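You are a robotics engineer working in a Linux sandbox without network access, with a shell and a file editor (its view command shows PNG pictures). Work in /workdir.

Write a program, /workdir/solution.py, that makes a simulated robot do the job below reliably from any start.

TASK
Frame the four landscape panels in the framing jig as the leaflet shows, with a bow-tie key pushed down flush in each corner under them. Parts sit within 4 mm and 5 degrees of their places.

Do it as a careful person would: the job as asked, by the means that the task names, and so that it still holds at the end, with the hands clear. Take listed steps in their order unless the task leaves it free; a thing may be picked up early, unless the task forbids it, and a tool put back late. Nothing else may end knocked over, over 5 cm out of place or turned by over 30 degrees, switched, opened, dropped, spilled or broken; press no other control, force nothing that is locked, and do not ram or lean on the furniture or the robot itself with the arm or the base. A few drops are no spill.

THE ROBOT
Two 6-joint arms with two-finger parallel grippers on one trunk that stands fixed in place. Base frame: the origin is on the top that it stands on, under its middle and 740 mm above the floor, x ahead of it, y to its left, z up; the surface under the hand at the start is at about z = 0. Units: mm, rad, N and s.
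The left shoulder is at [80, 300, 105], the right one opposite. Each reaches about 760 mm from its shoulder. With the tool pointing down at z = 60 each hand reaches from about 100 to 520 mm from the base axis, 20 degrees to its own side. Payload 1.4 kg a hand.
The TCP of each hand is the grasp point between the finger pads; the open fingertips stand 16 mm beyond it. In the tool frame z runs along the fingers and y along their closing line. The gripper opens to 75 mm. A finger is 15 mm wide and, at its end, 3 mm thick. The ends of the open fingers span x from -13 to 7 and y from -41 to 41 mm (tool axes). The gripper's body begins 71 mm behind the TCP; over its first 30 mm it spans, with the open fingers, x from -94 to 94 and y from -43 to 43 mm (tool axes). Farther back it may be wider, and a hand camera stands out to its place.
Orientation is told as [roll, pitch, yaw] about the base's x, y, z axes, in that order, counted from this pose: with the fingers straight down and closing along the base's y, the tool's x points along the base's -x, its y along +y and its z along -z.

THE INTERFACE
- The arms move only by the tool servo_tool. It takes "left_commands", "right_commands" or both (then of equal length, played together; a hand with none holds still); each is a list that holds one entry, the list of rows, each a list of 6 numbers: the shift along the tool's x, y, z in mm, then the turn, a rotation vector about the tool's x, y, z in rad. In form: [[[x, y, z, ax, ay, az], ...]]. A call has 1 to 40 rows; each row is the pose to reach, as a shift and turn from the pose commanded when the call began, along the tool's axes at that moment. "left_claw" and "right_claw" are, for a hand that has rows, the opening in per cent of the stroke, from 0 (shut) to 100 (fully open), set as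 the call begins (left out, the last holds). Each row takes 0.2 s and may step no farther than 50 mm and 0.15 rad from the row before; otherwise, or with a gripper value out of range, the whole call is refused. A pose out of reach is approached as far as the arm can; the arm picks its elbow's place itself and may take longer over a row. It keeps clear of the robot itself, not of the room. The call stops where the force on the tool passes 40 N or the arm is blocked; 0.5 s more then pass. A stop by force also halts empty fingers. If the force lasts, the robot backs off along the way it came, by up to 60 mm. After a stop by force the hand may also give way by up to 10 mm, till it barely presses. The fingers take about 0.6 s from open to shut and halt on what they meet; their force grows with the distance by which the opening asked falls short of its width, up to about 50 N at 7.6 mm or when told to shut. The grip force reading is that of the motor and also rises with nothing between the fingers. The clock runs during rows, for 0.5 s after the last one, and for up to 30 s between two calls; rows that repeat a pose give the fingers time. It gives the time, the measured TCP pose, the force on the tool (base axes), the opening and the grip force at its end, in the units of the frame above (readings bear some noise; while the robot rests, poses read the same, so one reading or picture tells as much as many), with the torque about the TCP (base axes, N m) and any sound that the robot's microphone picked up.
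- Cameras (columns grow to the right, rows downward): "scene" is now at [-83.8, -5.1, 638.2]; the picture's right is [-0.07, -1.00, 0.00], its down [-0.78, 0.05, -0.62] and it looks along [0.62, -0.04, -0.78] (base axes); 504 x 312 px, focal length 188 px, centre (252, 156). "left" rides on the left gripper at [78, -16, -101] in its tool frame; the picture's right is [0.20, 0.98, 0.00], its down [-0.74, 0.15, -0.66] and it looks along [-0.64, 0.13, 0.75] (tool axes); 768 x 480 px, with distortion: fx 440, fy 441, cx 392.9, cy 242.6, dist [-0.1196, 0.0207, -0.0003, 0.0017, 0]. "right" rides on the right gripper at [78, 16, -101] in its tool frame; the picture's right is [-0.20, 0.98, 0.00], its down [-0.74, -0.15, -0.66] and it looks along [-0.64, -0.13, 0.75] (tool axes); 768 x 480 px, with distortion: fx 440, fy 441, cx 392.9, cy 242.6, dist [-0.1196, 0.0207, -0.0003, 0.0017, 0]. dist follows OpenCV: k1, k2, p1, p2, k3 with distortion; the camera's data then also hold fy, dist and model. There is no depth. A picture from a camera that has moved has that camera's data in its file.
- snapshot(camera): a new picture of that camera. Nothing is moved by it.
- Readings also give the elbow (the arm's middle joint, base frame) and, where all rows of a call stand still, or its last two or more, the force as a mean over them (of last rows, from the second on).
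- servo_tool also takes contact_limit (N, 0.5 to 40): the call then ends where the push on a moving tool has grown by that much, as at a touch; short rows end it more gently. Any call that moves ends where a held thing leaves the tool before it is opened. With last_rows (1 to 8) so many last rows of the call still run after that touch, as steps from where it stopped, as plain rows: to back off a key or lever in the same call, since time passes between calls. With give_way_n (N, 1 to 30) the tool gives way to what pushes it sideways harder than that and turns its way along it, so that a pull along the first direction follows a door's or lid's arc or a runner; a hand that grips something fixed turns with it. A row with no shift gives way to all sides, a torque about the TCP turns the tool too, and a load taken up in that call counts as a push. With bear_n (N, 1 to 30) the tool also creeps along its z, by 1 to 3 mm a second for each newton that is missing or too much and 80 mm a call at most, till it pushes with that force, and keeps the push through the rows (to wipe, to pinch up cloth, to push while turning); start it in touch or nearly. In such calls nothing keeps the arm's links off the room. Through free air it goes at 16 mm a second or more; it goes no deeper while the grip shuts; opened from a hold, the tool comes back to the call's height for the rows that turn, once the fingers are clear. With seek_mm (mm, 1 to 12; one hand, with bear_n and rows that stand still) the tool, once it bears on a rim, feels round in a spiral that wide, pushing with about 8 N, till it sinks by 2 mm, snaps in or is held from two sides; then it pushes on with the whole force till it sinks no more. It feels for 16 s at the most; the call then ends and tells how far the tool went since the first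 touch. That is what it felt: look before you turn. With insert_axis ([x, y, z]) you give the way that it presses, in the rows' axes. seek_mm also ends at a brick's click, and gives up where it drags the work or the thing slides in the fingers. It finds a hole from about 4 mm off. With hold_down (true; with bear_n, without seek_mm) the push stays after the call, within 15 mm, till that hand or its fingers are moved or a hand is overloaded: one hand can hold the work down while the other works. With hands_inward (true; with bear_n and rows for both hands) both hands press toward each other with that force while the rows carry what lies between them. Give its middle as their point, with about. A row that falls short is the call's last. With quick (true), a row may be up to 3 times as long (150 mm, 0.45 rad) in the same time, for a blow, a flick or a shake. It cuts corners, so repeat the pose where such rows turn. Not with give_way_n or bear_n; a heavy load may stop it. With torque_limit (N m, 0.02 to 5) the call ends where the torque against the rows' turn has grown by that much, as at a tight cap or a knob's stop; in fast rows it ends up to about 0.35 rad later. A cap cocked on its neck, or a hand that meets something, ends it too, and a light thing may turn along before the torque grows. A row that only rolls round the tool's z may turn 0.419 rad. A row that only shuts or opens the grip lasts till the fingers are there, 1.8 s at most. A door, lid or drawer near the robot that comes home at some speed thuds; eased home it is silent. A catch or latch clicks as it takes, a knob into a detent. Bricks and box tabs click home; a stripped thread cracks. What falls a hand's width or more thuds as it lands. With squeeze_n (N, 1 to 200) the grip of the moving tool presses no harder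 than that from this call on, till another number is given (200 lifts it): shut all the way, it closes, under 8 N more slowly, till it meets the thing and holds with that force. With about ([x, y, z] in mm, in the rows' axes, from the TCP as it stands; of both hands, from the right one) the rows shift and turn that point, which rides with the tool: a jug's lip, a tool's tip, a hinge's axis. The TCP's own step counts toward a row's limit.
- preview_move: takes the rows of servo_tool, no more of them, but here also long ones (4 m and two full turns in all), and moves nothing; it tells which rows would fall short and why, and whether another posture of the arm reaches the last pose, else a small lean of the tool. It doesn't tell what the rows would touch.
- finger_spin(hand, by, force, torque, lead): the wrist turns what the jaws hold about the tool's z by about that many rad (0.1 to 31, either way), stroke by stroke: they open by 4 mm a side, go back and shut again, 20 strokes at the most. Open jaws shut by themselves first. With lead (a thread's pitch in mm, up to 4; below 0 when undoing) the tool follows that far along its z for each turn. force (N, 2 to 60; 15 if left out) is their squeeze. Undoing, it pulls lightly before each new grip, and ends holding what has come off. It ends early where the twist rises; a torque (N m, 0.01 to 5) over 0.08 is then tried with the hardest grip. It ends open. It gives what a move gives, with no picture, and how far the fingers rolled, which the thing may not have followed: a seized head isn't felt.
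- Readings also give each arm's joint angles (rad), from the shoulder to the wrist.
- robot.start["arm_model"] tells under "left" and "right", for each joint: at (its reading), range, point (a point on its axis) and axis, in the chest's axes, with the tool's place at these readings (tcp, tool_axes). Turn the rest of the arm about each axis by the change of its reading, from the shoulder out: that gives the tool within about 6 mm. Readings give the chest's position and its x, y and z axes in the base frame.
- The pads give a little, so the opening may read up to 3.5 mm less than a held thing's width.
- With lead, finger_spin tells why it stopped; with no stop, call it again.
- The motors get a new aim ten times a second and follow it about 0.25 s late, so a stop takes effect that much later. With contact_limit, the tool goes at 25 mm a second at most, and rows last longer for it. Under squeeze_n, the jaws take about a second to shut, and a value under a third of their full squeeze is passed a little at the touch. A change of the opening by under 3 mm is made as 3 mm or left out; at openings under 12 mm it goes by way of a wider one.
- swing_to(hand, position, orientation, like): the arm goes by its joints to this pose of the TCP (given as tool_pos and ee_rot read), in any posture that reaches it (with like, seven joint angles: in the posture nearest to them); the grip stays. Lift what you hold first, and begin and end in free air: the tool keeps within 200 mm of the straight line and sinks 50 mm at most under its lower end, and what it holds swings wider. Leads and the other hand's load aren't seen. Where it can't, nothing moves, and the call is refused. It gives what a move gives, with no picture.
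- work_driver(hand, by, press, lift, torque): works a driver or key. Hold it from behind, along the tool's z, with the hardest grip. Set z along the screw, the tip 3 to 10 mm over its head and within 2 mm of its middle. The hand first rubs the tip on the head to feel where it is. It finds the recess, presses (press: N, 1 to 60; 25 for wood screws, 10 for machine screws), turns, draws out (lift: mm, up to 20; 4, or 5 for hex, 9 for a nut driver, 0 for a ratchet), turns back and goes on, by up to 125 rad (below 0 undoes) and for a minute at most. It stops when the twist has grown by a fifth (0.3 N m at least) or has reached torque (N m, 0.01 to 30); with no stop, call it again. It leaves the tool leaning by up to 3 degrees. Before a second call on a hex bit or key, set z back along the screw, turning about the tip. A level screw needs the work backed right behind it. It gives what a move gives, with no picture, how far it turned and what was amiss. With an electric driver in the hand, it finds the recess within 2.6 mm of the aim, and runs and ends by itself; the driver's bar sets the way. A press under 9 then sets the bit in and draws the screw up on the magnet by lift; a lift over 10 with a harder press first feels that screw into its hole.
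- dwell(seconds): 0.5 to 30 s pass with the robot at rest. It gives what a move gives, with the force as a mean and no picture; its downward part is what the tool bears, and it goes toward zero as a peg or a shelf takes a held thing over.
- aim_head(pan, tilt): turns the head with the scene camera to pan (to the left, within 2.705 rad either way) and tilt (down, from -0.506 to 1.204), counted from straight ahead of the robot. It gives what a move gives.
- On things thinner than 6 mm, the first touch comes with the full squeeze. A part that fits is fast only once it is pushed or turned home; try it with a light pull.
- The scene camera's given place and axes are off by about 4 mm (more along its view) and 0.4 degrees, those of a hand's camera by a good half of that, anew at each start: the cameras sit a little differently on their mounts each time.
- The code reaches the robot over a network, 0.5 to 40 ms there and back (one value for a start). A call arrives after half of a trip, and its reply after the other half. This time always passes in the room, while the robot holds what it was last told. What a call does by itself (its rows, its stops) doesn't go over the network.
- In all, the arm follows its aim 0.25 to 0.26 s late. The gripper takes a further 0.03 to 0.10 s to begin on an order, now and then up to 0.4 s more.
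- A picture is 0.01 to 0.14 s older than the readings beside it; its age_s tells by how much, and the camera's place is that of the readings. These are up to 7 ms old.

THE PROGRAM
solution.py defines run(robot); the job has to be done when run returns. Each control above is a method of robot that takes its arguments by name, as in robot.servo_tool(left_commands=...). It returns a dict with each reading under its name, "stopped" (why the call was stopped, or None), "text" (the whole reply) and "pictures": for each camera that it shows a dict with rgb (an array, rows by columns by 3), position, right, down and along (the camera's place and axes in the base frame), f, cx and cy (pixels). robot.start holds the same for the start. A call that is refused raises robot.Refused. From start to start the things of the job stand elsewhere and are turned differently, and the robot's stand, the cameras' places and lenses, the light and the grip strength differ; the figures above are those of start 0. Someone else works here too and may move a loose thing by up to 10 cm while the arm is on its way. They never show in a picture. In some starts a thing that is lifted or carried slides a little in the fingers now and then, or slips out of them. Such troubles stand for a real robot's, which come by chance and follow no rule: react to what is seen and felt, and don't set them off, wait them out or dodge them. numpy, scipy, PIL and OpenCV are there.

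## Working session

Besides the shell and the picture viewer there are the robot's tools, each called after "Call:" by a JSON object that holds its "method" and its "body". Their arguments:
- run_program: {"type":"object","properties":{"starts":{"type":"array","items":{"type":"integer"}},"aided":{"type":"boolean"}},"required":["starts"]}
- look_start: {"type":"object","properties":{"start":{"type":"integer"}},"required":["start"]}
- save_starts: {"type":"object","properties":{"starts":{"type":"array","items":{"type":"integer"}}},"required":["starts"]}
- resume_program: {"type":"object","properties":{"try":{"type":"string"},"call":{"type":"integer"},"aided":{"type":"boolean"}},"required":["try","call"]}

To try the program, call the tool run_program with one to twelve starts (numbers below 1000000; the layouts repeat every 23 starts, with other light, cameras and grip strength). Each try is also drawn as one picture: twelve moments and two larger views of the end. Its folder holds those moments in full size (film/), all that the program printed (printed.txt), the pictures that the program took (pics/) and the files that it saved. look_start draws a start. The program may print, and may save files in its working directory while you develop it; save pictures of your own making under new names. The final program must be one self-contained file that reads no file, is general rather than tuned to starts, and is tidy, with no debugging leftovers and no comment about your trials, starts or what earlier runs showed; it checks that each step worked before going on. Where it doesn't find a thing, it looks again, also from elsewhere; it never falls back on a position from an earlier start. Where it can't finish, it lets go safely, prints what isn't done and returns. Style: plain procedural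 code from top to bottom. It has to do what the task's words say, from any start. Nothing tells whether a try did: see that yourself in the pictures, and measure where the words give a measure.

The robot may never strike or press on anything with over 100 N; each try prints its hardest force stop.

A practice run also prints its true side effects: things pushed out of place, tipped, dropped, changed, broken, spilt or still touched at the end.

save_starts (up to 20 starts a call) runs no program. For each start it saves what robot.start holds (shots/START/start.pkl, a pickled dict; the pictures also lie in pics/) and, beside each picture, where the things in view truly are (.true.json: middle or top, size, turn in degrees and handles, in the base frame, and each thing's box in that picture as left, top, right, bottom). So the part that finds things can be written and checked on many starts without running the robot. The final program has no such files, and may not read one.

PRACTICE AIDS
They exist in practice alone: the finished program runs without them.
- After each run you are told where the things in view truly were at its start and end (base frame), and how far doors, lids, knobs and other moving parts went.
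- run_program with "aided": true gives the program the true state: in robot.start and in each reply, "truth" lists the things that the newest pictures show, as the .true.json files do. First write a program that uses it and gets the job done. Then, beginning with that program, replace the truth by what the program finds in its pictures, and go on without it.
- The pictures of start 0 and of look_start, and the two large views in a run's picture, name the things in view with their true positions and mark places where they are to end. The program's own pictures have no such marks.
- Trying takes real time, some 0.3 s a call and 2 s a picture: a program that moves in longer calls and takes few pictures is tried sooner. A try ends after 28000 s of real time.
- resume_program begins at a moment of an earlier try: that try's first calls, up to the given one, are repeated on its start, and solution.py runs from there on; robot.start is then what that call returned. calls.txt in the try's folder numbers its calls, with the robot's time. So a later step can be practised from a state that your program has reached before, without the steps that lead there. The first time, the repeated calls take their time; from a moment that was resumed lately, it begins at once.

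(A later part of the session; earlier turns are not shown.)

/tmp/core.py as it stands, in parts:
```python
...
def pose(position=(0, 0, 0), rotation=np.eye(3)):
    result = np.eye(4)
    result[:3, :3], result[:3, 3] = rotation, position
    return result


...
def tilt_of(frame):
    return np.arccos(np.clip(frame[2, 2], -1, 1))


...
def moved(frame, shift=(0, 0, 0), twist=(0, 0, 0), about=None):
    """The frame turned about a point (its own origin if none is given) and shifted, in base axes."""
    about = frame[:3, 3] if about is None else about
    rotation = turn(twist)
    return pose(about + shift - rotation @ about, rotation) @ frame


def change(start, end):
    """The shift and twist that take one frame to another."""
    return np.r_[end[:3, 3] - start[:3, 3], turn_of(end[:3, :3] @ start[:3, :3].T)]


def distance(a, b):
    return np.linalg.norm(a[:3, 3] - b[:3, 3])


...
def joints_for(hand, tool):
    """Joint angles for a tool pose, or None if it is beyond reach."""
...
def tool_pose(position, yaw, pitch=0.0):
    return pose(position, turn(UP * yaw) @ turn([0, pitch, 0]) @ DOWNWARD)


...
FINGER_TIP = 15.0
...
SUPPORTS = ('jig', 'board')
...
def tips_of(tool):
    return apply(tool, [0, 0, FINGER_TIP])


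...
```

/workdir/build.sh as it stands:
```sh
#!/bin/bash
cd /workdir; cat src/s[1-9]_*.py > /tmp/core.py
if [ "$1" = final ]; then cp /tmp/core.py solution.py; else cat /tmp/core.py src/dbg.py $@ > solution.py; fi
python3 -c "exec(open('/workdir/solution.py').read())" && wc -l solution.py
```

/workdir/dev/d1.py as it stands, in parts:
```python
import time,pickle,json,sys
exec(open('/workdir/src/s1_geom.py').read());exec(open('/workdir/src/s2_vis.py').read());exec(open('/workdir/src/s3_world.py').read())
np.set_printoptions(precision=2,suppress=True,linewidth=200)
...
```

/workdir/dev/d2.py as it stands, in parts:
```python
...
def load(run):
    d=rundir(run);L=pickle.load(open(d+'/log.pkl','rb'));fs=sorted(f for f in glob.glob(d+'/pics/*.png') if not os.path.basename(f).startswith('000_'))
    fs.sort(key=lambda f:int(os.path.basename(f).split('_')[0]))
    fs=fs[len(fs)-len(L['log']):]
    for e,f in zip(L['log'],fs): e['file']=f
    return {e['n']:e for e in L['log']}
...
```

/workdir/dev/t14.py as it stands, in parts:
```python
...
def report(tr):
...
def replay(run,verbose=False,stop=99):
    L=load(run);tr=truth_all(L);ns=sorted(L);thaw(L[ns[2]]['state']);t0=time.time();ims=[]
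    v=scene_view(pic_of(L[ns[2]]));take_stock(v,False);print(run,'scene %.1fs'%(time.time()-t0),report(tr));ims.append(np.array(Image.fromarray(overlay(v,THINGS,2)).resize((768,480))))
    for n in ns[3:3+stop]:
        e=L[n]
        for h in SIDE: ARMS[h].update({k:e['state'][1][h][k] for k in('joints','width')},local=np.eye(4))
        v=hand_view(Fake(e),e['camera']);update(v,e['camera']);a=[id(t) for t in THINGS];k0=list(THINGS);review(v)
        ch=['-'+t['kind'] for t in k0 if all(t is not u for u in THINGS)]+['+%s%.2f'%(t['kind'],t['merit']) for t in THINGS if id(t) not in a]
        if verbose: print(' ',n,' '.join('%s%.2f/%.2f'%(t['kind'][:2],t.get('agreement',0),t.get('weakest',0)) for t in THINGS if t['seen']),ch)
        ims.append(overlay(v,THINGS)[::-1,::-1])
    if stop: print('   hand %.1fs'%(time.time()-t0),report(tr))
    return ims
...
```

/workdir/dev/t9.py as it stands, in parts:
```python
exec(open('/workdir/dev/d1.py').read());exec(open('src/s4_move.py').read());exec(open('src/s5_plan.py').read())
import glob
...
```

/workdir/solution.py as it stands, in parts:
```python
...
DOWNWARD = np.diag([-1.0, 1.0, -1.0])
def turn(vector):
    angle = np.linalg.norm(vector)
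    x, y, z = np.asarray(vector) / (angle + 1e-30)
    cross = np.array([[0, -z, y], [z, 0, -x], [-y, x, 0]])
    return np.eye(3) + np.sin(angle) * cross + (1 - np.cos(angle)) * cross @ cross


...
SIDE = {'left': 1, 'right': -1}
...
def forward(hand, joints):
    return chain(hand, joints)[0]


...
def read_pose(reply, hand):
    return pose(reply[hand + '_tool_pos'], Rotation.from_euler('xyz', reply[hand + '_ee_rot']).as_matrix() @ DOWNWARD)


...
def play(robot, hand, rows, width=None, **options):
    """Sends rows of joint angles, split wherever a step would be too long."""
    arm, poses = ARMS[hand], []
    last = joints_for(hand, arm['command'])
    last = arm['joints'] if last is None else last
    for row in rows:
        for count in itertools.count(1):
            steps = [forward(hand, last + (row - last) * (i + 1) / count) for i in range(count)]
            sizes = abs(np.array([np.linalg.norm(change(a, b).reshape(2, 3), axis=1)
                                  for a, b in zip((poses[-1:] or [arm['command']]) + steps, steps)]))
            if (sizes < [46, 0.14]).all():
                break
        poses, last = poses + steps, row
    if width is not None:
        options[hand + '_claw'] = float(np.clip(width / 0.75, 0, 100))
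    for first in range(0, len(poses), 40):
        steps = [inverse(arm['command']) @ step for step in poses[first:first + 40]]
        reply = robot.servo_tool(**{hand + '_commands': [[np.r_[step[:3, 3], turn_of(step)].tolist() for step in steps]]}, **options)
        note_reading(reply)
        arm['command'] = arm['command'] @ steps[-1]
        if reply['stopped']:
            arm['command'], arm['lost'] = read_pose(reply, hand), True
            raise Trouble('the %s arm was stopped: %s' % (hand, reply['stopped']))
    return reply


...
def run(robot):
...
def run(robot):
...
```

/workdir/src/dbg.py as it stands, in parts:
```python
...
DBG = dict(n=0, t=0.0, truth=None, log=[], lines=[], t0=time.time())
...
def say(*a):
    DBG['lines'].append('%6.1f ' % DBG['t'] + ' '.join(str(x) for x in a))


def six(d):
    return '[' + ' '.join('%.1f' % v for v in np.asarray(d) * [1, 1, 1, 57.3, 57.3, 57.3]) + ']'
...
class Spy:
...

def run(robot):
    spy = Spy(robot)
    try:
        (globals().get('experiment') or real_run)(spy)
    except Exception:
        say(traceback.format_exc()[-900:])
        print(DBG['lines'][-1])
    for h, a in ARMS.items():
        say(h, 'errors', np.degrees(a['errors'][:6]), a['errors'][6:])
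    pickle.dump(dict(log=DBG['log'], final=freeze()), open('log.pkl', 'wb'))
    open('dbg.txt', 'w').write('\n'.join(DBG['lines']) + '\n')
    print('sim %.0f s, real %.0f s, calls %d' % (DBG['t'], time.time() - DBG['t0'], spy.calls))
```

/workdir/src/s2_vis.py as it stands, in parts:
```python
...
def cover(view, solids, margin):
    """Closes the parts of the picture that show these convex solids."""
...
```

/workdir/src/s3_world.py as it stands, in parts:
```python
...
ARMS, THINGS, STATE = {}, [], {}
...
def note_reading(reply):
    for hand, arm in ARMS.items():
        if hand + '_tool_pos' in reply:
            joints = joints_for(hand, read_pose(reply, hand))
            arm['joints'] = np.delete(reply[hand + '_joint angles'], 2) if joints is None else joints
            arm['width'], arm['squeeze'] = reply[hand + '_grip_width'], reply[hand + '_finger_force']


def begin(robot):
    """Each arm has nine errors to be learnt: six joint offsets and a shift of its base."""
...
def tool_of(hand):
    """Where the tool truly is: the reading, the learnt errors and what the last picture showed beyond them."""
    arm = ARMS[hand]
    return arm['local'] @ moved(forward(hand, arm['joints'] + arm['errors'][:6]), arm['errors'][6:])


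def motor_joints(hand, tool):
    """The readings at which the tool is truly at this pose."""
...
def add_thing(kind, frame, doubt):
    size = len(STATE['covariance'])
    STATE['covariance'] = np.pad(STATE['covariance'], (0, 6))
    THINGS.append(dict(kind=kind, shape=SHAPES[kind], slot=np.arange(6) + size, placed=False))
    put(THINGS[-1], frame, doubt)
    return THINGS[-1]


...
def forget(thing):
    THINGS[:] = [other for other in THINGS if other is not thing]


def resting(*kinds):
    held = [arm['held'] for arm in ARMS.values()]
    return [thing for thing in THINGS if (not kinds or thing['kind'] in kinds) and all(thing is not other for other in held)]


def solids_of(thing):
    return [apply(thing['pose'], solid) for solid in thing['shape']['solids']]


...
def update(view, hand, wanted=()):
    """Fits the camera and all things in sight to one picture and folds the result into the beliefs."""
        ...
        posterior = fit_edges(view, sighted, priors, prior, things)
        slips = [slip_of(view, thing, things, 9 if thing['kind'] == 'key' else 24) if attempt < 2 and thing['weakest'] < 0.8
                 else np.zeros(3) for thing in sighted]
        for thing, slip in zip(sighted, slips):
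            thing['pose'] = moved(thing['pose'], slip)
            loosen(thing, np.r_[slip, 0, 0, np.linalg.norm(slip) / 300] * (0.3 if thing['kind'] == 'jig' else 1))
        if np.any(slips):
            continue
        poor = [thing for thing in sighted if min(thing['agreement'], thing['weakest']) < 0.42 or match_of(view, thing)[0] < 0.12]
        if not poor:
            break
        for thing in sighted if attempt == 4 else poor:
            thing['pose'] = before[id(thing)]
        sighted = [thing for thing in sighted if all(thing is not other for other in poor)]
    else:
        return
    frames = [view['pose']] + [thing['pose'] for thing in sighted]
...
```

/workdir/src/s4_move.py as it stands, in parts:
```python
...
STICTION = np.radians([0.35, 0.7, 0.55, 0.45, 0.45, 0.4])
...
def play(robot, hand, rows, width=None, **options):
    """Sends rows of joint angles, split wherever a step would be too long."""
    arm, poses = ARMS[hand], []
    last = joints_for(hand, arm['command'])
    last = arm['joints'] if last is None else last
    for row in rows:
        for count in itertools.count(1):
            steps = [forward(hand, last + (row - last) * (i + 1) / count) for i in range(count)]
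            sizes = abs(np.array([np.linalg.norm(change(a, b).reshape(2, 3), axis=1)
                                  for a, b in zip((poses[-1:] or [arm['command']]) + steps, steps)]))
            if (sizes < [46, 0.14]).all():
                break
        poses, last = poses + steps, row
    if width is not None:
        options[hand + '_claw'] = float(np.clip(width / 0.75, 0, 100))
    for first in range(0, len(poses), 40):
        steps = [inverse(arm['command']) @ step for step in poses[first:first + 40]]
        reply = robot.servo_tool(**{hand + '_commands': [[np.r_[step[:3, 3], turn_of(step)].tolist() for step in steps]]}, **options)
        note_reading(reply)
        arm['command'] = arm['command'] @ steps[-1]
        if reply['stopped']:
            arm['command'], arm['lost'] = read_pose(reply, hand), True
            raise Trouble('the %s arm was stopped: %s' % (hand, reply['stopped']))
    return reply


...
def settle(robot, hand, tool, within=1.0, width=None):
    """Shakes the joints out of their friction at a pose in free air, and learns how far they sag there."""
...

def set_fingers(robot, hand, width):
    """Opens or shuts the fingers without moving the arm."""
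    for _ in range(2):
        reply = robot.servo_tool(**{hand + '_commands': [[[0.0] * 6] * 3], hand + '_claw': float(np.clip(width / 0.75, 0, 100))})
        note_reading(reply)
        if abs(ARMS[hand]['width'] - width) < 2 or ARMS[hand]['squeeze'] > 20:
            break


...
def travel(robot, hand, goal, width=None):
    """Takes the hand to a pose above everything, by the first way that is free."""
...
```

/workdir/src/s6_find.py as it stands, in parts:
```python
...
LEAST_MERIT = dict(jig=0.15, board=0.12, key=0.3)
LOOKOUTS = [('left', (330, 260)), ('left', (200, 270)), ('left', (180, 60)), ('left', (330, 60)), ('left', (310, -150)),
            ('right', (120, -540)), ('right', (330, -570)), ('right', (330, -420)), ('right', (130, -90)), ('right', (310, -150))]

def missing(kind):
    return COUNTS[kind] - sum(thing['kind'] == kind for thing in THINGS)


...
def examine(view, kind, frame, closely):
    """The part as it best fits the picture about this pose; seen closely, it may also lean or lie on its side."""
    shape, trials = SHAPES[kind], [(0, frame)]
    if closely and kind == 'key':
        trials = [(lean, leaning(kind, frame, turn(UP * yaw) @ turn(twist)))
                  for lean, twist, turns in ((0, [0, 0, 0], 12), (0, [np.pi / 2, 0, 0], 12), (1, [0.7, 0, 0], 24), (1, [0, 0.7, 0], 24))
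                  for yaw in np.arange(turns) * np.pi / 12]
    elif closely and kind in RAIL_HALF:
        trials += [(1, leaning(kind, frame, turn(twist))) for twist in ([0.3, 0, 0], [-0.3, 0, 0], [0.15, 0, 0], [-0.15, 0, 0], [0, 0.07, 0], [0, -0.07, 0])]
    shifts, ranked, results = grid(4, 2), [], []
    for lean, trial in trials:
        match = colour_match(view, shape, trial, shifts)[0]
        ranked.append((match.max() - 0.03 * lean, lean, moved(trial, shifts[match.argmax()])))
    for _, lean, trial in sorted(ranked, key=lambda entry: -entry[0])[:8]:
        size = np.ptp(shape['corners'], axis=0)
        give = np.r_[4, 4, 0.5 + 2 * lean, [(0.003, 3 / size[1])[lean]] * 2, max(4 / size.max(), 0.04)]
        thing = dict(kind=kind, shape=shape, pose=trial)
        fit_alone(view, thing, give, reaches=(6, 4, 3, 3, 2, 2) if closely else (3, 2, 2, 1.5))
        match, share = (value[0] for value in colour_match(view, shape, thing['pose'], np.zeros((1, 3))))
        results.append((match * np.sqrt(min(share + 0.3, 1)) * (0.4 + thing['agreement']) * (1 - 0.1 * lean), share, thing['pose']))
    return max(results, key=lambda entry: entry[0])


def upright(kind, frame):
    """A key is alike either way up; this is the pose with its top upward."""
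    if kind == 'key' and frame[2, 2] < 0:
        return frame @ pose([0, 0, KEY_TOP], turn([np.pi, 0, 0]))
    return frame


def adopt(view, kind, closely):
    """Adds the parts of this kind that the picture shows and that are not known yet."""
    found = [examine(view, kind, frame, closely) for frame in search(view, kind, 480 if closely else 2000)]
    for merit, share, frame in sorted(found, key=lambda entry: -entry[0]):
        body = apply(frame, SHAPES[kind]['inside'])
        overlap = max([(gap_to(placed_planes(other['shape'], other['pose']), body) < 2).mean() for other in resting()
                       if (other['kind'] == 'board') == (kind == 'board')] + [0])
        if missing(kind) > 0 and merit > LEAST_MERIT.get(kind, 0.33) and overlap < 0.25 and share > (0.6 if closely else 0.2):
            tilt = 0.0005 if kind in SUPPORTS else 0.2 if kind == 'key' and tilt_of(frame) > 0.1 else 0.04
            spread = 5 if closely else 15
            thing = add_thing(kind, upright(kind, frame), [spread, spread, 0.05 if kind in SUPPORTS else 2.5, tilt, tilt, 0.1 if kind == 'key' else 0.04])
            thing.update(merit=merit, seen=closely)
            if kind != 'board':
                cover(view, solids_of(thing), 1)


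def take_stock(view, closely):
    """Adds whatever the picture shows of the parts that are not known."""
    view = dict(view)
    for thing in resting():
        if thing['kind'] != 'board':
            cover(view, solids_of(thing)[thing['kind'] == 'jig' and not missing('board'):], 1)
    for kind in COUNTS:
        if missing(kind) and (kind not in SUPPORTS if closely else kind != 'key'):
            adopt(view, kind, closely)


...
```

```bash
cd /workdir && export OMP_NUM_THREADS=1; python3 dev/t14.py v 32 36 | cut -c1-200
```

```text
011_start32 scene 6.0s ji6/-0(0.55) ye8/0(0.88) bl8/-1(0.96) gr13/-1(0.92) or13/-1(0.98) lo12/0(0.96) lo9/0(0.73) sh14/0(0.82) sh3/0t0:7(0.68) bo6/-0(0.60) bo15/0(0.44) MISSING key key key key
  8 ji0.51/0.52 ye0.95/0.97 bl0.93/0.90 lo0.96/0.93 []
  10 ye0.95/0.97 lo0.92/0.94 bo0.89/0.89 ke0.00/0.00 ['+key0.49']
  12 ji0.46/0.42 ye0.95/0.89 bl0.93/0.93 lo0.90/0.85 bo0.69/0.73 ke0.00/0.00 ['+key0.73']
  14 ye0.90/0.91 bl0.94/0.91 lo0.94/0.93 sh0.89/0.91 ke0.85/0.89 ke0.00/0.00 ke0.00/0.00 ['+key0.43', '+key0.34']
  16 lo0.72/0.67 bo0.78/0.84 ['-key']
  19 gr0.93/0.93 or0.93/0.93 bo0.85/0.90 ke0.00/0.00 ['+key0.72']
  21 gr0.92/0.89 or0.89/0.78 lo0.87/0.89 sh0.93/0.94 bo0.94/0.97 ke0.83/0.88 []
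  23 ji0.83/0.80 gr0.87/0.83 or0.94/0.95 lo0.95/0.96 bo0.82/0.79 ke0.59/0.68 []
  25 ji0.87/0.87 lo0.95/0.86 bo0.60/0.62 ke0.61/0.66 []
  27 ji0.86/0.73 bo0.47/0.57 ke0.71/0.75 []
   hand 12.8s ji2/2(0.55) ye15/-1(0.88) !!bl15/-1(0.96) gr13/1(0.92) or12/1(0.98) lo8/2(0.96) lo12/-1(0.73) sh14/2(0.82) sh12/-1t8:7(0.68) bo13/0(0.60) bo11/2(0.44) !!ke19/-2(0.49) ke5/0(0.73) !!ke99/
011_start36 scene 6.0s ji10/-0(0.48) !!ye19/-1(0.85) !!bl21/-2(0.96) gr6/-1(0.77) or5/-1(0.80) lo12/0(0.84) lo14/1(0.62) sh7/-2(0.77) !!sh20/-0(0.76) !!bo17/-0(0.45) bo15/1(0.27) MISSING key key key k
  8 ji0.50/0.43 ye0.95/0.97 bl0.93/0.89 lo0.46/0.46 bo0.81/0.70 []
  10 ye0.95/0.79 lo0.73/0.67 ke0.00/0.00 ['+key0.51']
  12 ji0.51/0.48 ye0.72/0.74 bl0.72/0.75 lo0.90/0.89 bo0.87/0.52 ke0.00/0.00 ke0.00/0.00 ke0.00/0.00 ['+key0.58', '+key0.35', '+key0.34']
  14 ye0.68/0.69 bl0.95/0.97 lo0.79/0.80 sh0.92/0.79 ke0.00/0.00 ['-key', '+key0.43']
  16 ji0.53/0.54 bo0.77/0.82 []
  19 gr0.91/0.86 or0.93/0.89 sh0.83/0.71 bo0.91/0.91 []
  21 gr0.91/0.83 or0.91/0.91 sh0.86/0.78 bo0.90/0.93 []
  23 ji0.64/0.60 gr0.86/0.76 or0.90/0.91 lo0.75/0.67 sh0.90/0.80 bo0.93/0.96 []
  25 ji0.91/0.92 gr0.80/0.77 lo0.92/0.83 ke0.60/0.61 ke0.00/0.00 ['-key', '+key0.35']
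  27 ji0.80/0.81 ke0.69/0.75 ['-key']
   hand 13.5s ji7/0(0.48) ye11/0(0.85) bl12/0(0.96) gr7/-0(0.77) or8/-0(0.80) lo7/0(0.84) lo9/0(0.62) sh7/0(0.77) sh10/0(0.76) bo6/-0(0.45) bo8/0(0.27) ke13/4t28:38(0.51) ke9/-3t97:0(0.58) !!ke117/33t
```

View /workdir/pics/m1.png

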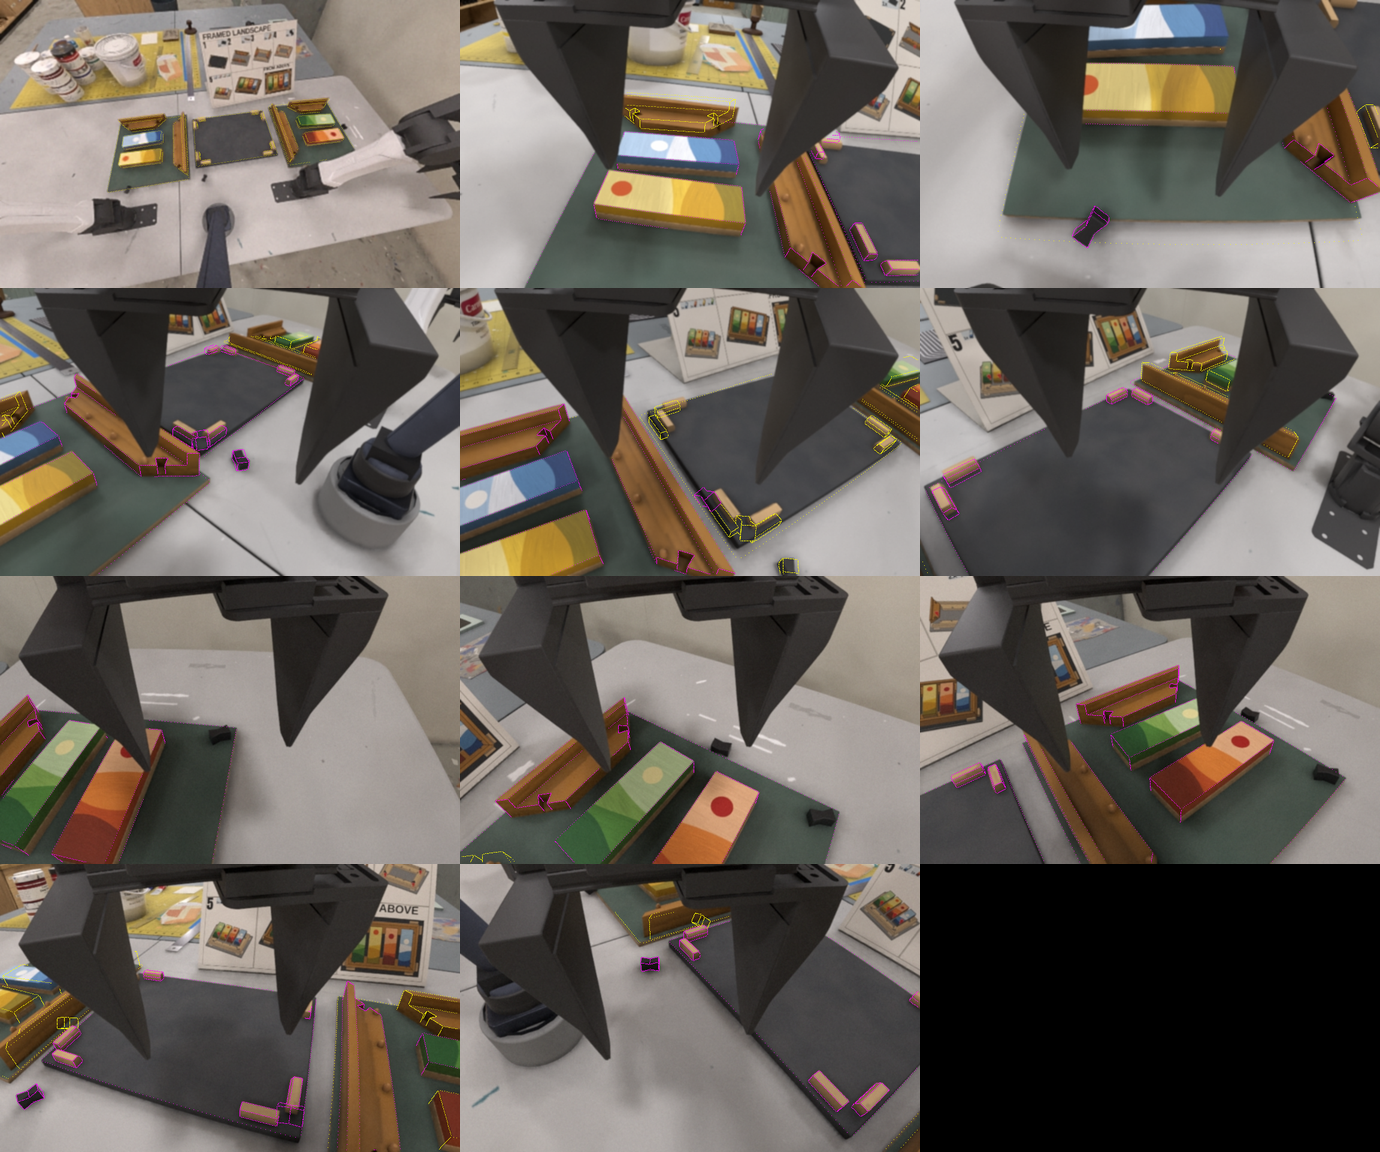

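```bash
cd /workdir && python3 - <<'E'
s=open('src/s3_world.py').read()
s=s.replace("min(thing['agreement'], thing['weakest']) < 0.42 or","min(thing['agreement'], thing['weakest']) < 0.55 or")
open('src/s3_world.py','w').write(s)
s=open('src/s6_find.py').read()
old=s[s.index("LOOKOUTS"):s.index("def missing")]
s=s.replace(old,'''LOOKOUTS = [('left', (310, -150)), ('left', (330, 60)), ('left', (330, 260)), ('left', (200, 270)), ('left', (180, 60)),
            ('right', (310, -150)), ('right', (130, -90)), ('right', (330, -420)), ('right', (330, -570)), ('right', (120, -540))]


''')
old=s[s.index("        if missing(kind) > 0 and merit"):s.index("def take_stock")]
s=s.replace(old,'''        if merit < LEAST_MERIT.get(kind, 0.33) or overlap > 0.25 or share < (0.6 if closely else 0.2):
            continue
        if not missing(kind):
            weakest = min(resting(kind), key=lambda other: other['merit'])
            if kind != 'key' or weakest['placed'] or weakest['merit'] > merit - 0.05:
                break
            forget(weakest)
        tilt = 0.0005 if kind in SUPPORTS else 0.2 if kind == 'key' and tilt_of(frame) > 0.1 else 0.04
        spread, height = 7 if closely else 15, 0.05 if kind in SUPPORTS else 2.5
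        thing = add_thing(kind, upright(kind, frame), [spread, spread, height, tilt, tilt, 0.1 if kind == 'key' else 0.04])
        thing.update(merit=merit, seen=closely)
        if kind != 'board':
            cover(view, solids_of(thing), 1)


''')
s=s.replace("        if missing(kind) and (kind not in SUPPORTS if closely else kind != 'key'):",
"""        doubtful = kind == 'key' and any(key['merit'] < 0.55 for key in resting(kind))
        if (missing(kind) or doubtful) and (kind not in SUPPORTS if closely else kind != 'key'):""")
s=s.replace("        results.append((match * np.sqrt(min(share + 0.3, 1)) * (0.4 + thing['agreement']) * (1 - 0.1 * lean), share, thing['pose']))",
"""        fit = 1.7 * thing['agreement'] ** 1.5 if kind == 'key' else 0.4 + thing['agreement']
        results.append((match * np.sqrt(min(share + 0.3, 1)) * fit * (1 - 0.1 * lean), share, thing['pose']))""")
open('src/s6_find.py','w').write(s)
s=open('dev/t14.py').read()
s=s.replace("for n in ns[3:3+stop]:","for n in [ns[3+i] for i in (4,3,0,1,2,8,9,7,6,5)][:stop]:")
s=s.replace("'+%s%.2f'%(t['kind'],t['merit'])","'+%s%.2f%s'%(t['kind'],t['merit'],'' if min(distance(t['pose'],u['pose']) for u in tr if u['kind']==t['kind'])<28 else 'FALSE')")
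s=s.replace("        if verbose:","        chs+=ch\n        if verbose:").replace("t0=time.time();ims=[]","t0=time.time();ims=[];chs=[]").replace("%(time.time()-t0),report(tr))\n    return","%(time.time()-t0),report(tr),' '.join(chs))\n    return")
open('dev/t14.py','w').write(s)
E
cat > dev/all14.sh <<'E'
export OMP_NUM_THREADS=1; (python3 dev/t14.py q 23 30 32 33 44 > /tmp/a.txt 2>&1 &  python3 dev/t14.py q 26 34 41 35 36 > /tmp/b.txt 2>&1; wait); grep -hv scene /tmp/a.txt /tmp/b.txt | sed -E 's/\([0-9.]+\)//g'
E
./build.sh; bash dev/all14.sh
```

```text
1571 solution.py
   hand 16.5s ji3/-1 ye9/-1 bl8/-1 gr4/-1 or3/-1 lo2/-0 lo6/-1 sh5/-1 sh5/-0 bo7/-1 bo5/-0 ke7/-0 ke11/4t31:44 ke2/-1 ke2/-1 MISSING  +key0.57 +key0.45 +key0.48 +key0.44
   hand 16.9s ji5/-1 ye8/-1 bl9/-0 gr4/-0 or4/-1 lo4/-1 lo7/-1 sh9/-1 sh4/-1 bo8/-1 bo3/-1 ke9/-1 ke7/-2 ke3/-0 MISSING key +key0.43 +key0.45 -key +key0.59 +key0.67
   hand 17.7s ji13/-1 !!ye19/-0 !!bl19/1 gr9/-1 or9/-1 lo10/-1 !!lo18/-0 sh8/-0 sh3/0t0:7 !!bo16/-1 bo9/-1 !!ke23/-1 ke13/-2 !!ke16/-0 ke8/-0t42:43 MISSING  +key0.38FALSE +key0.42 -key +key0.46 +key0.72 +key0.56 -key +key0.36
   hand 15.6s ji1/1 ye6/0 bl5/1 gr6/1 or6/0 lo3/1 lo5/1 sh7/0 sh9/-4t0:11 bo4/1 bo4/1 ke7/0 ke1/3 ke11/0 ke6/0 MISSING  +key0.60 +key0.62 -key +key0.41 +key0.68 +key0.61
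   hand 16.1s ji8/0 ye7/0 bl8/1 gr6/-0 lo8/-1 lo7/1 sh7/-1 sh8/-1t7:7 bo13/-0 bo6/-1 ke9/1 ke14/-1 ke6/-1 or7/-1 ke4/-2 MISSING  +key0.49 +key0.59 +key0.45 -orange +orange1.16 +key0.45
   hand 16.2s ji4/1 ye5/0 bl5/1 gr8/0 or7/0 lo6/1 lo4/1 sh6/1 sh9/1 bo5/1 bo7/1 ke1/1 ke6/4t0:180 !!ke16/0 !!ke15/-0 MISSING  +key0.41 +key0.50 +key0.50 +key0.32 -key +key0.66
   hand 15.9s ji2/0 ye2/-1 bl2/-0 gr2/-1 or2/-1 lo2/-1 lo0/-0 sh3/-1 sh4/-1 bo1/-1 bo3/-1 ke2/0 ke14/1 ke3/-1 ke2/1 MISSING  +key0.48 +key0.36 -key +key0.70 +key0.62 +key0.45
   hand 17.3s ji6/-0 ye4/-0 bl3/-0 gr7/-1 lo6/0 lo4/-0 sh3/-1 sh7/0 bo6/-0 bo7/0 ke2/0 ke8/-1 !!ke16/-0t90:0 or8/0 MISSING key +key0.42 +key0.33FALSE -key +key0.34 -key +key0.57 +key0.55 +key0.53 -orange +orange1.09 -key -orange +orange1.11
   hand 17.6s ji2/-0 ye2/0 bl2/-0 gr3/-1 or4/-1 lo3/-0 lo2/-1 sh3/-1 sh5/0t0:19 bo4/-0 bo4/-0 ke11/-0 ke2/-0 ke4/-1 ke4/-1 MISSING  +key0.41 +key0.38 -key +key0.57 +key0.50 +key0.40
   hand 18.5s ji8/-0 ye7/1 gr6/-1 or5/-1 lo5/-1 lo8/0 sh6/-1 sh10/-0 bo7/0 bo5/-0 bl11/1 ke11/6t36:38 ke10/2t97:0 ke2/1t90:90 ke2/-0 MISSING  -blue +blue1.05 +key0.81 +key0.47 +key0.75 +key0.48 -key +key0.52 -key +key0.48
```

```bash
cd /workdir && python3 - <<'E'
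s=open('src/s4_move.py').read()
s=s.replace('''def set_fingers(''','''def creep(robot, hand, tool, within=0.3, tries=6):
    """Eases each joint through its friction toward a pose close by, without shaking."""
    arm, target = ARMS[hand], motor_joints(hand, tool)
    for _ in range(tries):
        miss = change(tool_of(hand) @ pose([0, 0, FINGER_TIP]), tool @ pose([0, 0, FINGER_TIP]))
        if np.linalg.norm(miss[:3]) < within and np.linalg.norm(miss[3:]) < within / 60:
            return True
        error = target - arm['joints']
        way = np.sign(error) * (abs(error) > 0.0004 * within / 0.3)
        strain = joints_for(hand, arm['command']) - arm['joints'] - arm['lag']
        ready = np.maximum(strain * way, 0.6 * STICTION)
        extra = np.where(arm['motion'] * way > 0.0001, 0, 0.2 * STICTION)
        play(robot, hand, [arm['joints'] + arm['lag'] + np.where(way == 0, 0.7 * strain, error + way * (ready + extra))])
    return False


def set_fingers(''')
s=s.replace('''        note_reading(reply)
        arm['command'] = arm['command'] @ steps[-1]
''','''        before = arm['joints']
        note_reading(reply)
        arm['command'], arm['motion'] = arm['command'] @ steps[-1], arm['joints'] - before
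''')
open('src/s4_move.py','w').write(s)
E
cat > dev/x_creep.py <<'E'
def experiment(robot):
    begin(robot)
    rng=np.random.default_rng(0)
    hand='right';arm=ARMS[hand]
    inner=globals()['play']
    trace=[]
    def traced(robot,hand,rows,*a,**k):
        r=inner(robot,hand,rows,*a,**k);trace.append((np.degrees(rows[-1]-arm['joints']),np.degrees(arm['motion']),tips_of(tool_of(hand))));return r
    globals()['play']=traced
    for T in (tool_pose([250,-100,100],0.3,-0.2),tool_pose([400,-200,100],1.0,-0.3)):
        travel(robot,hand,T,10);settle(robot,hand,T,0.5)
        say('lag',np.degrees(arm['lag']))
        for i in range(7):
            G=moved(T,rng.normal(size=3)*(1 if i%2 else .5));trace.clear()
            e0=np.linalg.norm(tips_of(G)-tips_of(tool_of(hand)))
            ok=creep(robot,hand,G,0.2,8)
            say(ok,'%.1f'%e0,' '.join('%.2f'%np.linalg.norm(t[2]-tips_of(G)) for t in trace))
            if i in(1,2):
                for t in trace: say('    ',t[0],t[1])
E
./build.sh dev/x_creep.py
```

```text
1607 solution.py
```

Call:
{"method": "run_program", "body": {"starts": [24], "aided": true}}

```text
start 24: the program ran to its end; ended at 5 s after 1 calls; force stops 0; side effects: none; picture: runs/012_start24/film.png
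truly, at the start (base frame, mm): framing jig middle [315.0, -150.0, 13.0], turned -90.0 degrees; long frame rail middle [322.0, 90.0, 27.0], turned 4.0 degrees; short frame rail middle [425.0, 276.0, 27.0], turned 94.0 degrees; bow-tie key middle [194.0, 175.0, 16.0], turned -96.0 degrees; bow-tie key middle [200.0, 304.0, 16.0], turned 65.0 degrees; long frame rail middle [317.0, -368.0, 27.0], turned 180.0 degrees; short frame rail middle [452.0, -562.0, 27.0], turned 86.0 degrees; bow-tie key middle [199.0, -488.0, 16.0], turned -25.0 degrees; bow-tie key middle [146.0, -533.0, 7.0], turned -74.0 degrees; green landscape panel middle [352.0, -513.0, 21.0], turned 177.0 degrees; yellow landscape panel middle [256.0, 272.0, 21.0], turned -178.0 degrees; orange landscape panel middle [269.0, -512.0, 21.0], turned -179.0 degrees; blue landscape panel middle [347.0, 236.0, 21.0], turned 7.0 degrees; moulding board middle [314.0, 204.0, 5.0], turned -86.0 degrees; framing leaflet middle [621.0, -277.0, 133.0], turned -90.0 degrees; picture board middle [317.0, -482.0, 5.0], turned -90.0 degrees
truly, at the end (base frame, mm): framing jig middle [315.0, -150.0, 13.0], turned -90.0 degrees; long frame rail middle [322.0, 90.0, 27.0], turned 4.0 degrees; short frame rail middle [425.0, 276.0, 27.0], turned 94.0 degrees; bow-tie key middle [194.0, 175.0, 16.0], turned -96.0 degrees; bow-tie key middle [200.0, 304.0, 16.0], turned 65.0 degrees; long frame rail middle [317.0, -368.0, 27.0], turned 180.0 degrees; short frame rail middle [452.0, -562.0, 27.0], turned 86.0 degrees; bow-tie key middle [199.0, -488.0, 16.0], turned -25.0 degrees; bow-tie key middle [146.0, -533.0, 7.0], turned -74.0 degrees; green landscape panel middle [352.0, -513.0, 21.0], turned 177.0 degrees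; yellow landscape panel middle [256.0, 272.0, 21.0], turned -178.0 degrees; orange landscape panel middle [269.0, -512.0, 21.0], turned -179.0 degrees; blue landscape panel middle [347.0, 236.0, 21.0], turned 7.0 degrees; framing leaflet middle [621.0, -277.0, 133.0], turned -90.0 degrees; picture board middle [317.0, -482.0, 5.0], turned -90.0 degrees
   4.8 tion.py", line 994, in travel
    park(robot, other)
    ~~~~^^^^^^^^^^^^^^
  File "solution.py", line 1015, in park
    travel(robot, hand, tool_pose(arm_base(hand) + [330 * np.cos(azimuth), 330 * np.sin(azimuth), 135], azimuth), 75)
    ~~~~~~^^^^^^^^^^^^^^^^^^^^^^^^^^^^^^^^^^^^^^^^^^^^^^^^^^^^^^^^^^^^^^^^^^^^^^^^^^^^^^^^^^^^^^^^^^^^^^^^^^^^^^^^^^^
  File "solution.py", line 1009, in travel
    glide(robot, hand, best[1], width)
    ~~~~~^^^^^^^^^^^^^^^^^^^^^^^^^^^^^
  File "solution.py", line 852, in glide
    return play(robot, hand, joints[1:] + lead + arm['lag'], width)
  File "solution.py", line 1596, in traced
    r=inner(robot,hand,rows,*a,**k);trace.append((np.degrees(rows[-1]-arm['joints']),np.degrees(arm['motion']),tips_of(tool_of(hand))));return r
                                                                                                ~~~^^^^^^^^^^
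KeyError: 'motion'

sim 5 s, real 5 s, calls 1
```

```bash
cd /workdir && cat runs/012*/dbg.txt | cut -c1-130
```

```text
   4.8 tion.py", line 994, in travel
    park(robot, other)
    ~~~~^^^^^^^^^^^^^^
  File "solution.py", line 1015, in park
    travel(robot, hand, tool_pose(arm_base(hand) + [330 * np.cos(azimuth), 330 * np.sin(azimuth), 135], azimuth), 75)
    ~~~~~~^^^^^^^^^^^^^^^^^^^^^^^^^^^^^^^^^^^^^^^^^^^^^^^^^^^^^^^^^^^^^^^^^^^^^^^^^^^^^^^^^^^^^^^^^^^^^^^^^^^^^^^^^^^
  File "solution.py", line 1009, in travel
    glide(robot, hand, best[1], width)
    ~~~~~^^^^^^^^^^^^^^^^^^^^^^^^^^^^^
  File "solution.py", line 852, in glide
    return play(robot, hand, joints[1:] + lead + arm['lag'], width)
  File "solution.py", line 1596, in traced
    r=inner(robot,hand,rows,*a,**k);trace.append((np.degrees(rows[-1]-arm['joints']),np.degrees(arm['motion']),tips_of(tool_of(han
                                                                                                ~~~^^^^^^^^^^
KeyError: 'motion'

   4.8 left errors [0. 0. 0. 0. 0. 0.] [0. 0. 0.]
   4.8 right errors [0. 0. 0. 0. 0. 0.] [0. 0. 0.]
```

```bash
cd /workdir && sed -i "s/    hand='right';arm=ARMS\[hand\]/    hand='right';arm=ARMS[hand];park(robot,'left')/" dev/x_creep.py && sed -i "s/say(traceback.format_exc()\[-900:\])/say(' | '.join(l.strip() for l in traceback.format_exc().splitlines() if not l.strip().startswith(('~','^','Trace')))[-420:].replace('File \"solution.py\", ',''))/" src/dbg.py && ./build.sh dev/x_creep.py
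```

```text
1607 solution.py
```

Call:
{"method": "run_program", "body": {"starts": [24], "aided": true}}

```text
start 24: the simulator could not run this start; take another
```

```bash
cd /workdir && cat runs/013*/dbg.txt | cut -c1-130
```

```text
cat: 'runs/013*/dbg.txt': No such file or directory
```

Call:
{"method": "run_program", "body": {"starts": [25], "aided": true}}

```text
start 25: the simulator could not run this start; take another
```

```bash
cd /workdir && ls runs | tail -3; cat runs/*_start25/dbg.txt | cut -c1-130
```

```text
012_start24
013_start24
014_start25cat: 'runs/*_start25/dbg.txt': No such file or directory
```

```bash
cd /workdir; ls -la runs/013* runs/014*; df -h /workdir /tmp | cat; du -sh runs; free -m; ps aux --sort=-%cpu | head -5 | cut -c1-160; python3 -c "exec(open('solution.py').read()); print('loads')"
```

```text
runs/013_start24:
total 92
drwxr-xr-x  4 agent agent  4096 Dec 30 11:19 .
drwxr-xr-x 27 agent agent  4096 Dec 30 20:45 ..
drwxr-xr-x  2 agent agent  4096 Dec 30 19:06 .link
drwxr-xr-x  2 agent agent  4096 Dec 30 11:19 pics
-rw-r--r--  1 agent agent     0 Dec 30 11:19 printed.txt
-rw-r--r--  1 agent agent 75704 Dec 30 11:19 solution.py

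runs/014_start25:
total 92
drwxr-xr-x  4 agent agent  4096 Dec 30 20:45 .
drwxr-xr-x 27 agent agent  4096 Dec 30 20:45 ..
drwxr-xr-x  2 agent agent  4096 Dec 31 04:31 .link
drwxr-xr-x  2 agent agent  4096 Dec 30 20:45 pics
-rw-r--r--  1 agent agent     0 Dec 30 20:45 printed.txt
-rw-r--r--  1 agent agent 75704 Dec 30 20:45 solution.py
Filesystem      Size  Used Avail Use% Mounted on
/dev/vda        252G  1.9G   80G   3% /
/dev/vda        252G  1.9G   80G   3% /
378M	runs
               total        used        free      shared  buff/cache   available
Mem:            3984         223        3857          13          56        3761
Swap:              0           0           0
USER       PID %CPU %MEM    VSZ   RSS TTY      STAT START   TIME COMMAND
root         1  0.1  0.3  65112 13280 ?        S<Ll Dec30   2:34 /process_api --firecracker-init --addr 0.0.0.0:2024 --max-ws-buffer-size 32768 --block-local-co
root      3793  0.1  0.0      0     0 ?        I    05:35   0:00 [kworker/0:2-events]
root        41  0.0  0.0      0     0 ?        S    Dec30   0:08 [kcompactd0]
loads
```

```bash
cd /workdir && ls runs/013*/pics runs/014*/pics; cat > dev/mock.py <<'E'
import pickle,signal,sys,os,numpy as np,faulthandler
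faulthandler.dump_traceback_later(25,exit=True)
src=open(sys.argv[1]).read();os.chdir('/tmp');exec(src)
class Mock:
    Refused=type('Refused',(Exception,),{})
    def __init__(s):
        s.start=pickle.load(open('/workdir/shots/1/start.pkl','rb'));s.t=0
        s.cmd={h:read_pose(s.start,h) for h in SIDE};s.q={h:joints_for(h,s.cmd[h]) for h in SIDE};s.w={h:75. for h in SIDE}
    def servo_tool(s,**k):
        for h in SIDE:
            if h+'_commands' in k:
                c0=s.cmd[h]
                for r in k[h+'_commands'][0]:
                    assert np.isfinite(r).all()
                    s.cmd[h]=c0@pose(r[:3],turn(r[3:]));j=joints_for(h,s.cmd[h]);s.t+=.2
                    if j is not None: s.q[h]=np.clip(s.q[h],j-STICTION,j+STICTION)
                s.w[h]=k.get(h+'_claw',s.w[h]/.75)*.75
        s.t+=.5;r=dict(t=s.t,stopped=None)
        for h in SIDE:
            T=forward(h,s.q[h]);r.update({h+'_tool_pos':T[:3,3],h+'_ee_rot':Rotation.from_matrix(T[:3,:3]@DOWNWARD).as_euler('xyz'),h+'_grip_width':s.w[h],h+'_finger_force':0,h+'_joint angles':np.insert(s.q[h],2,0)})
        return r
run(Mock());print(open('dbg.txt').read()[:1500])
E
timeout 60 python3 dev/mock.py /workdir/runs/014_start25/solution.py 2>&1 | cut -c1-150 | head -40
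```

```text
runs/013_start24/pics:
000_left.json
000_left.png
000_right.json
000_right.png
000_scene.json
000_scene.png

runs/014_start25/pics:
000_left.json
000_left.png
000_right.json
000_right.png
000_scene.json
000_scene.png
Timeout (0:00:25)!
Thread 0x00007f329fec9780 (most recent call first):
  File "<string>", line 97 in chain
  File "<string>", line 103 in forward
  File "<string>", line 827 in play
  File "<string>", line 1596 in traced
  File "<string>", line 870 in settle
  File "<string>", line 1599 in experiment
  File "<string>", line 1580 in run
  File "/workdir/dev/mock.py", line 22 in <module>
```

```bash
cd /workdir && sed "s/        for count in itertools.count(1):/        for count in itertools.count(1):\n            if count == 60: print('STUCK', row, last, arm['joints'], joints_for(hand, arm['command']), arm['lag'], six(change(arm['command'], forward(hand, last))), len(poses), sizes.max(0)); os._exit(0)/" runs/014_start25/solution.py > /tmp/hang.py; timeout 60 python3 -u dev/mock.py /tmp/hang.py 2>&1 | cut -c1-400 | head; grep -n "while \|itertools.count" src/*.py
```

```text
STUCK [ 0.39 -0.01  1.95  0.97  1.4  -0.58] [0.61 0.1  2.37 0.54 1.54 0.45] [ 0.43 -0.07  2.01  0.96  1.41 -0.55] [0.61 0.1  2.37 0.54 1.54 0.45] [0. 0. 0. 0. 0. 0.] [-31.0 19.3 -122.6 -2.6 11.7 -47.7] 0 [125.77   0.84]
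src/s4_move.py:19:        for count in itertools.count(1):
```

```bash
cd /workdir && python3 - <<'E'
s=open('src/s4_move.py').read()
s=s.replace("        for count in itertools.count(1):","        for count in range(1, 40):")
s=s.replace("""        arm['command'], arm['motion'] = arm['command'] @ steps[-1], arm['joints'] - before
""","""        arm['command'], arm['motion'] = poses[first:first + 40][-1], arm['joints'] - before
""")
open('src/s4_move.py','w').write(s)
s=open('src/dbg.py').read()
s=s.replace("def run(robot):\n    spy = Spy(robot)","def run(robot):\n    import faulthandler\n    faulthandler.dump_traceback_later(globals().get('WATCHDOG', 1500), exit=True, file=open('hang.txt', 'w'))\n    spy = Spy(robot)")
s=s.replace("    print('sim %.0f s","    faulthandler.cancel_dump_traceback_later()\n    print('sim %.0f s")
s=s.replace("    DBG['lines'].append('%6.1f ' % DBG['t'] + ' '.join(str(x) for x in a))","    DBG['lines'].append('%6.1f ' % DBG['t'] + ' '.join(str(x) for x in a))\n    if DBG.get('live'):\n        open('dbg.txt', 'a').write(DBG['lines'][-1] + '\\n')")
s=s.replace("    spy = Spy(robot)\n","    spy = Spy(robot)\n    DBG['live'] = True\n")
open('src/dbg.py','w').write(s)
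E
grep -n "inverse(" src/s[3-7]*.py | grep -n "local\|grip\] =" | cut -c1-170; echo "WATCHDOG=200" >> dev/x_creep.py; ./build.sh dev/x_creep.py; timeout 60 python3 dev/mock.py /workdir/solution.py 2>&1 | cut -c1-150 | head -8
```

```text
1:src/s3_world.py:51:    joints = joints_for(hand, moved(inverse(arm['local']) @ tool, -arm['errors'][6:]))
3:src/s3_world.py:238:    arm['local'] = view['pose'] @ inverse(tool_of(hand) @ arm['mount'])
1614 solution.py
sim 71 s, real 0 s, calls 84
  12.0 lag [ 0.05  0.05  0.05 -0.    0.    0.05]
  17.6 False 0.3 0.28 0.27 0.27 0.39 0.39 0.27 0.27 0.39
  23.2 False 0.8 0.77 0.38 0.36 0.46 0.46 0.35 0.35 0.46
  23.2      [-0.32 -0.58  0.55  0.43 -0.38 -0.36] [-0.    0.    0.01  0.    0.   -0.  ]
  23.2      [-0.35 -0.7   0.55  0.45 -0.45 -0.4 ] [-0.12 -0.09  0.06  0.15 -0.03 -0.12]
  23.2      [ 0.35  0.63  0.4  -0.43  0.38  0.4 ] [ 0.02 -0.    0.    0.   -0.    0.  ]
  23.2      [ 0.35  0.7   0.29 -0.45  0.45  0.4 ] [ 0.02  0.09 -0.   -0.15  0.03  0.11]
```

Call:
{"method": "run_program", "body": {"starts": [25], "aided": true}}

```text
start 25: the program ran to its end; ended at 109 s after 121 calls; force stops 0; side effects: none; picture: runs/015_start25/film.png
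truly, at the start (base frame, mm): framing jig middle [315.0, -100.0, 13.0], turned -90.0 degrees; long frame rail middle [320.0, 138.0, 27.0], turned 5.0 degrees; short frame rail middle [423.0, 302.0, 27.0], turned 95.0 degrees; bow-tie key middle [173.0, 185.0, 16.0], turned -13.0 degrees; long frame rail middle [319.0, -325.0, 27.0], turned -178.0 degrees; short frame rail middle [442.0, -474.0, 27.0], turned 92.0 degrees; bow-tie key middle [274.0, -614.0, 7.0], turned -48.0 degrees; bow-tie key middle [173.0, -558.0, 16.0], turned 80.0 degrees; green landscape panel middle [359.0, -467.0, 21.0], turned 179.0 degrees; yellow landscape panel middle [259.0, 277.0, 21.0], turned 4.0 degrees; orange landscape panel middle [276.0, -470.0, 21.0], turned -177.0 degrees; blue landscape panel middle [342.0, 284.0, 21.0], turned 8.0 degrees; moulding board middle [309.0, 251.0, 5.0], turned -85.0 degrees; picture board middle [323.0, -439.0, 5.0], turned -88.0 degrees; framing leaflet middle [614.0, -243.0, 133.0], turned -88.0 degrees; paint pail middle [778.0, 357.0, 88.0], turned 12.0 degrees
truly, at the end (base frame, mm): framing jig middle [315.0, -100.0, 13.0], turned -90.0 degrees; long frame rail middle [320.0, 138.0, 27.0], turned 5.0 degrees; short frame rail middle [423.0, 302.0, 27.0], turned 95.0 degrees; bow-tie key middle [173.0, 185.0, 16.0], turned -13.0 degrees; bow-tie key middle [163.0, 357.0, 16.0], turned 73.0 degrees; long frame rail middle [319.0, -325.0, 27.0], turned -178.0 degrees; short frame rail middle [442.0, -474.0, 27.0], turned 92.0 degrees; bow-tie key middle [274.0, -614.0, 7.0], turned -48.0 degrees; bow-tie key middle [173.0, -558.0, 16.0], turned 80.0 degrees; green landscape panel middle [359.0, -467.0, 21.0], turned 179.0 degrees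; yellow landscape panel middle [259.0, 277.0, 21.0], turned 4.0 degrees; orange landscape panel middle [276.0, -470.0, 21.0], turned -177.0 degrees; blue landscape panel middle [342.0, 284.0, 21.0], turned 8.0 degrees; framing leaflet middle [614.0, -243.0, 133.0], turned -88.0 degrees; picture board middle [323.0, -439.0, 5.0], turned -88.0 degrees
sim 109 s, real 94 s, calls 121
```

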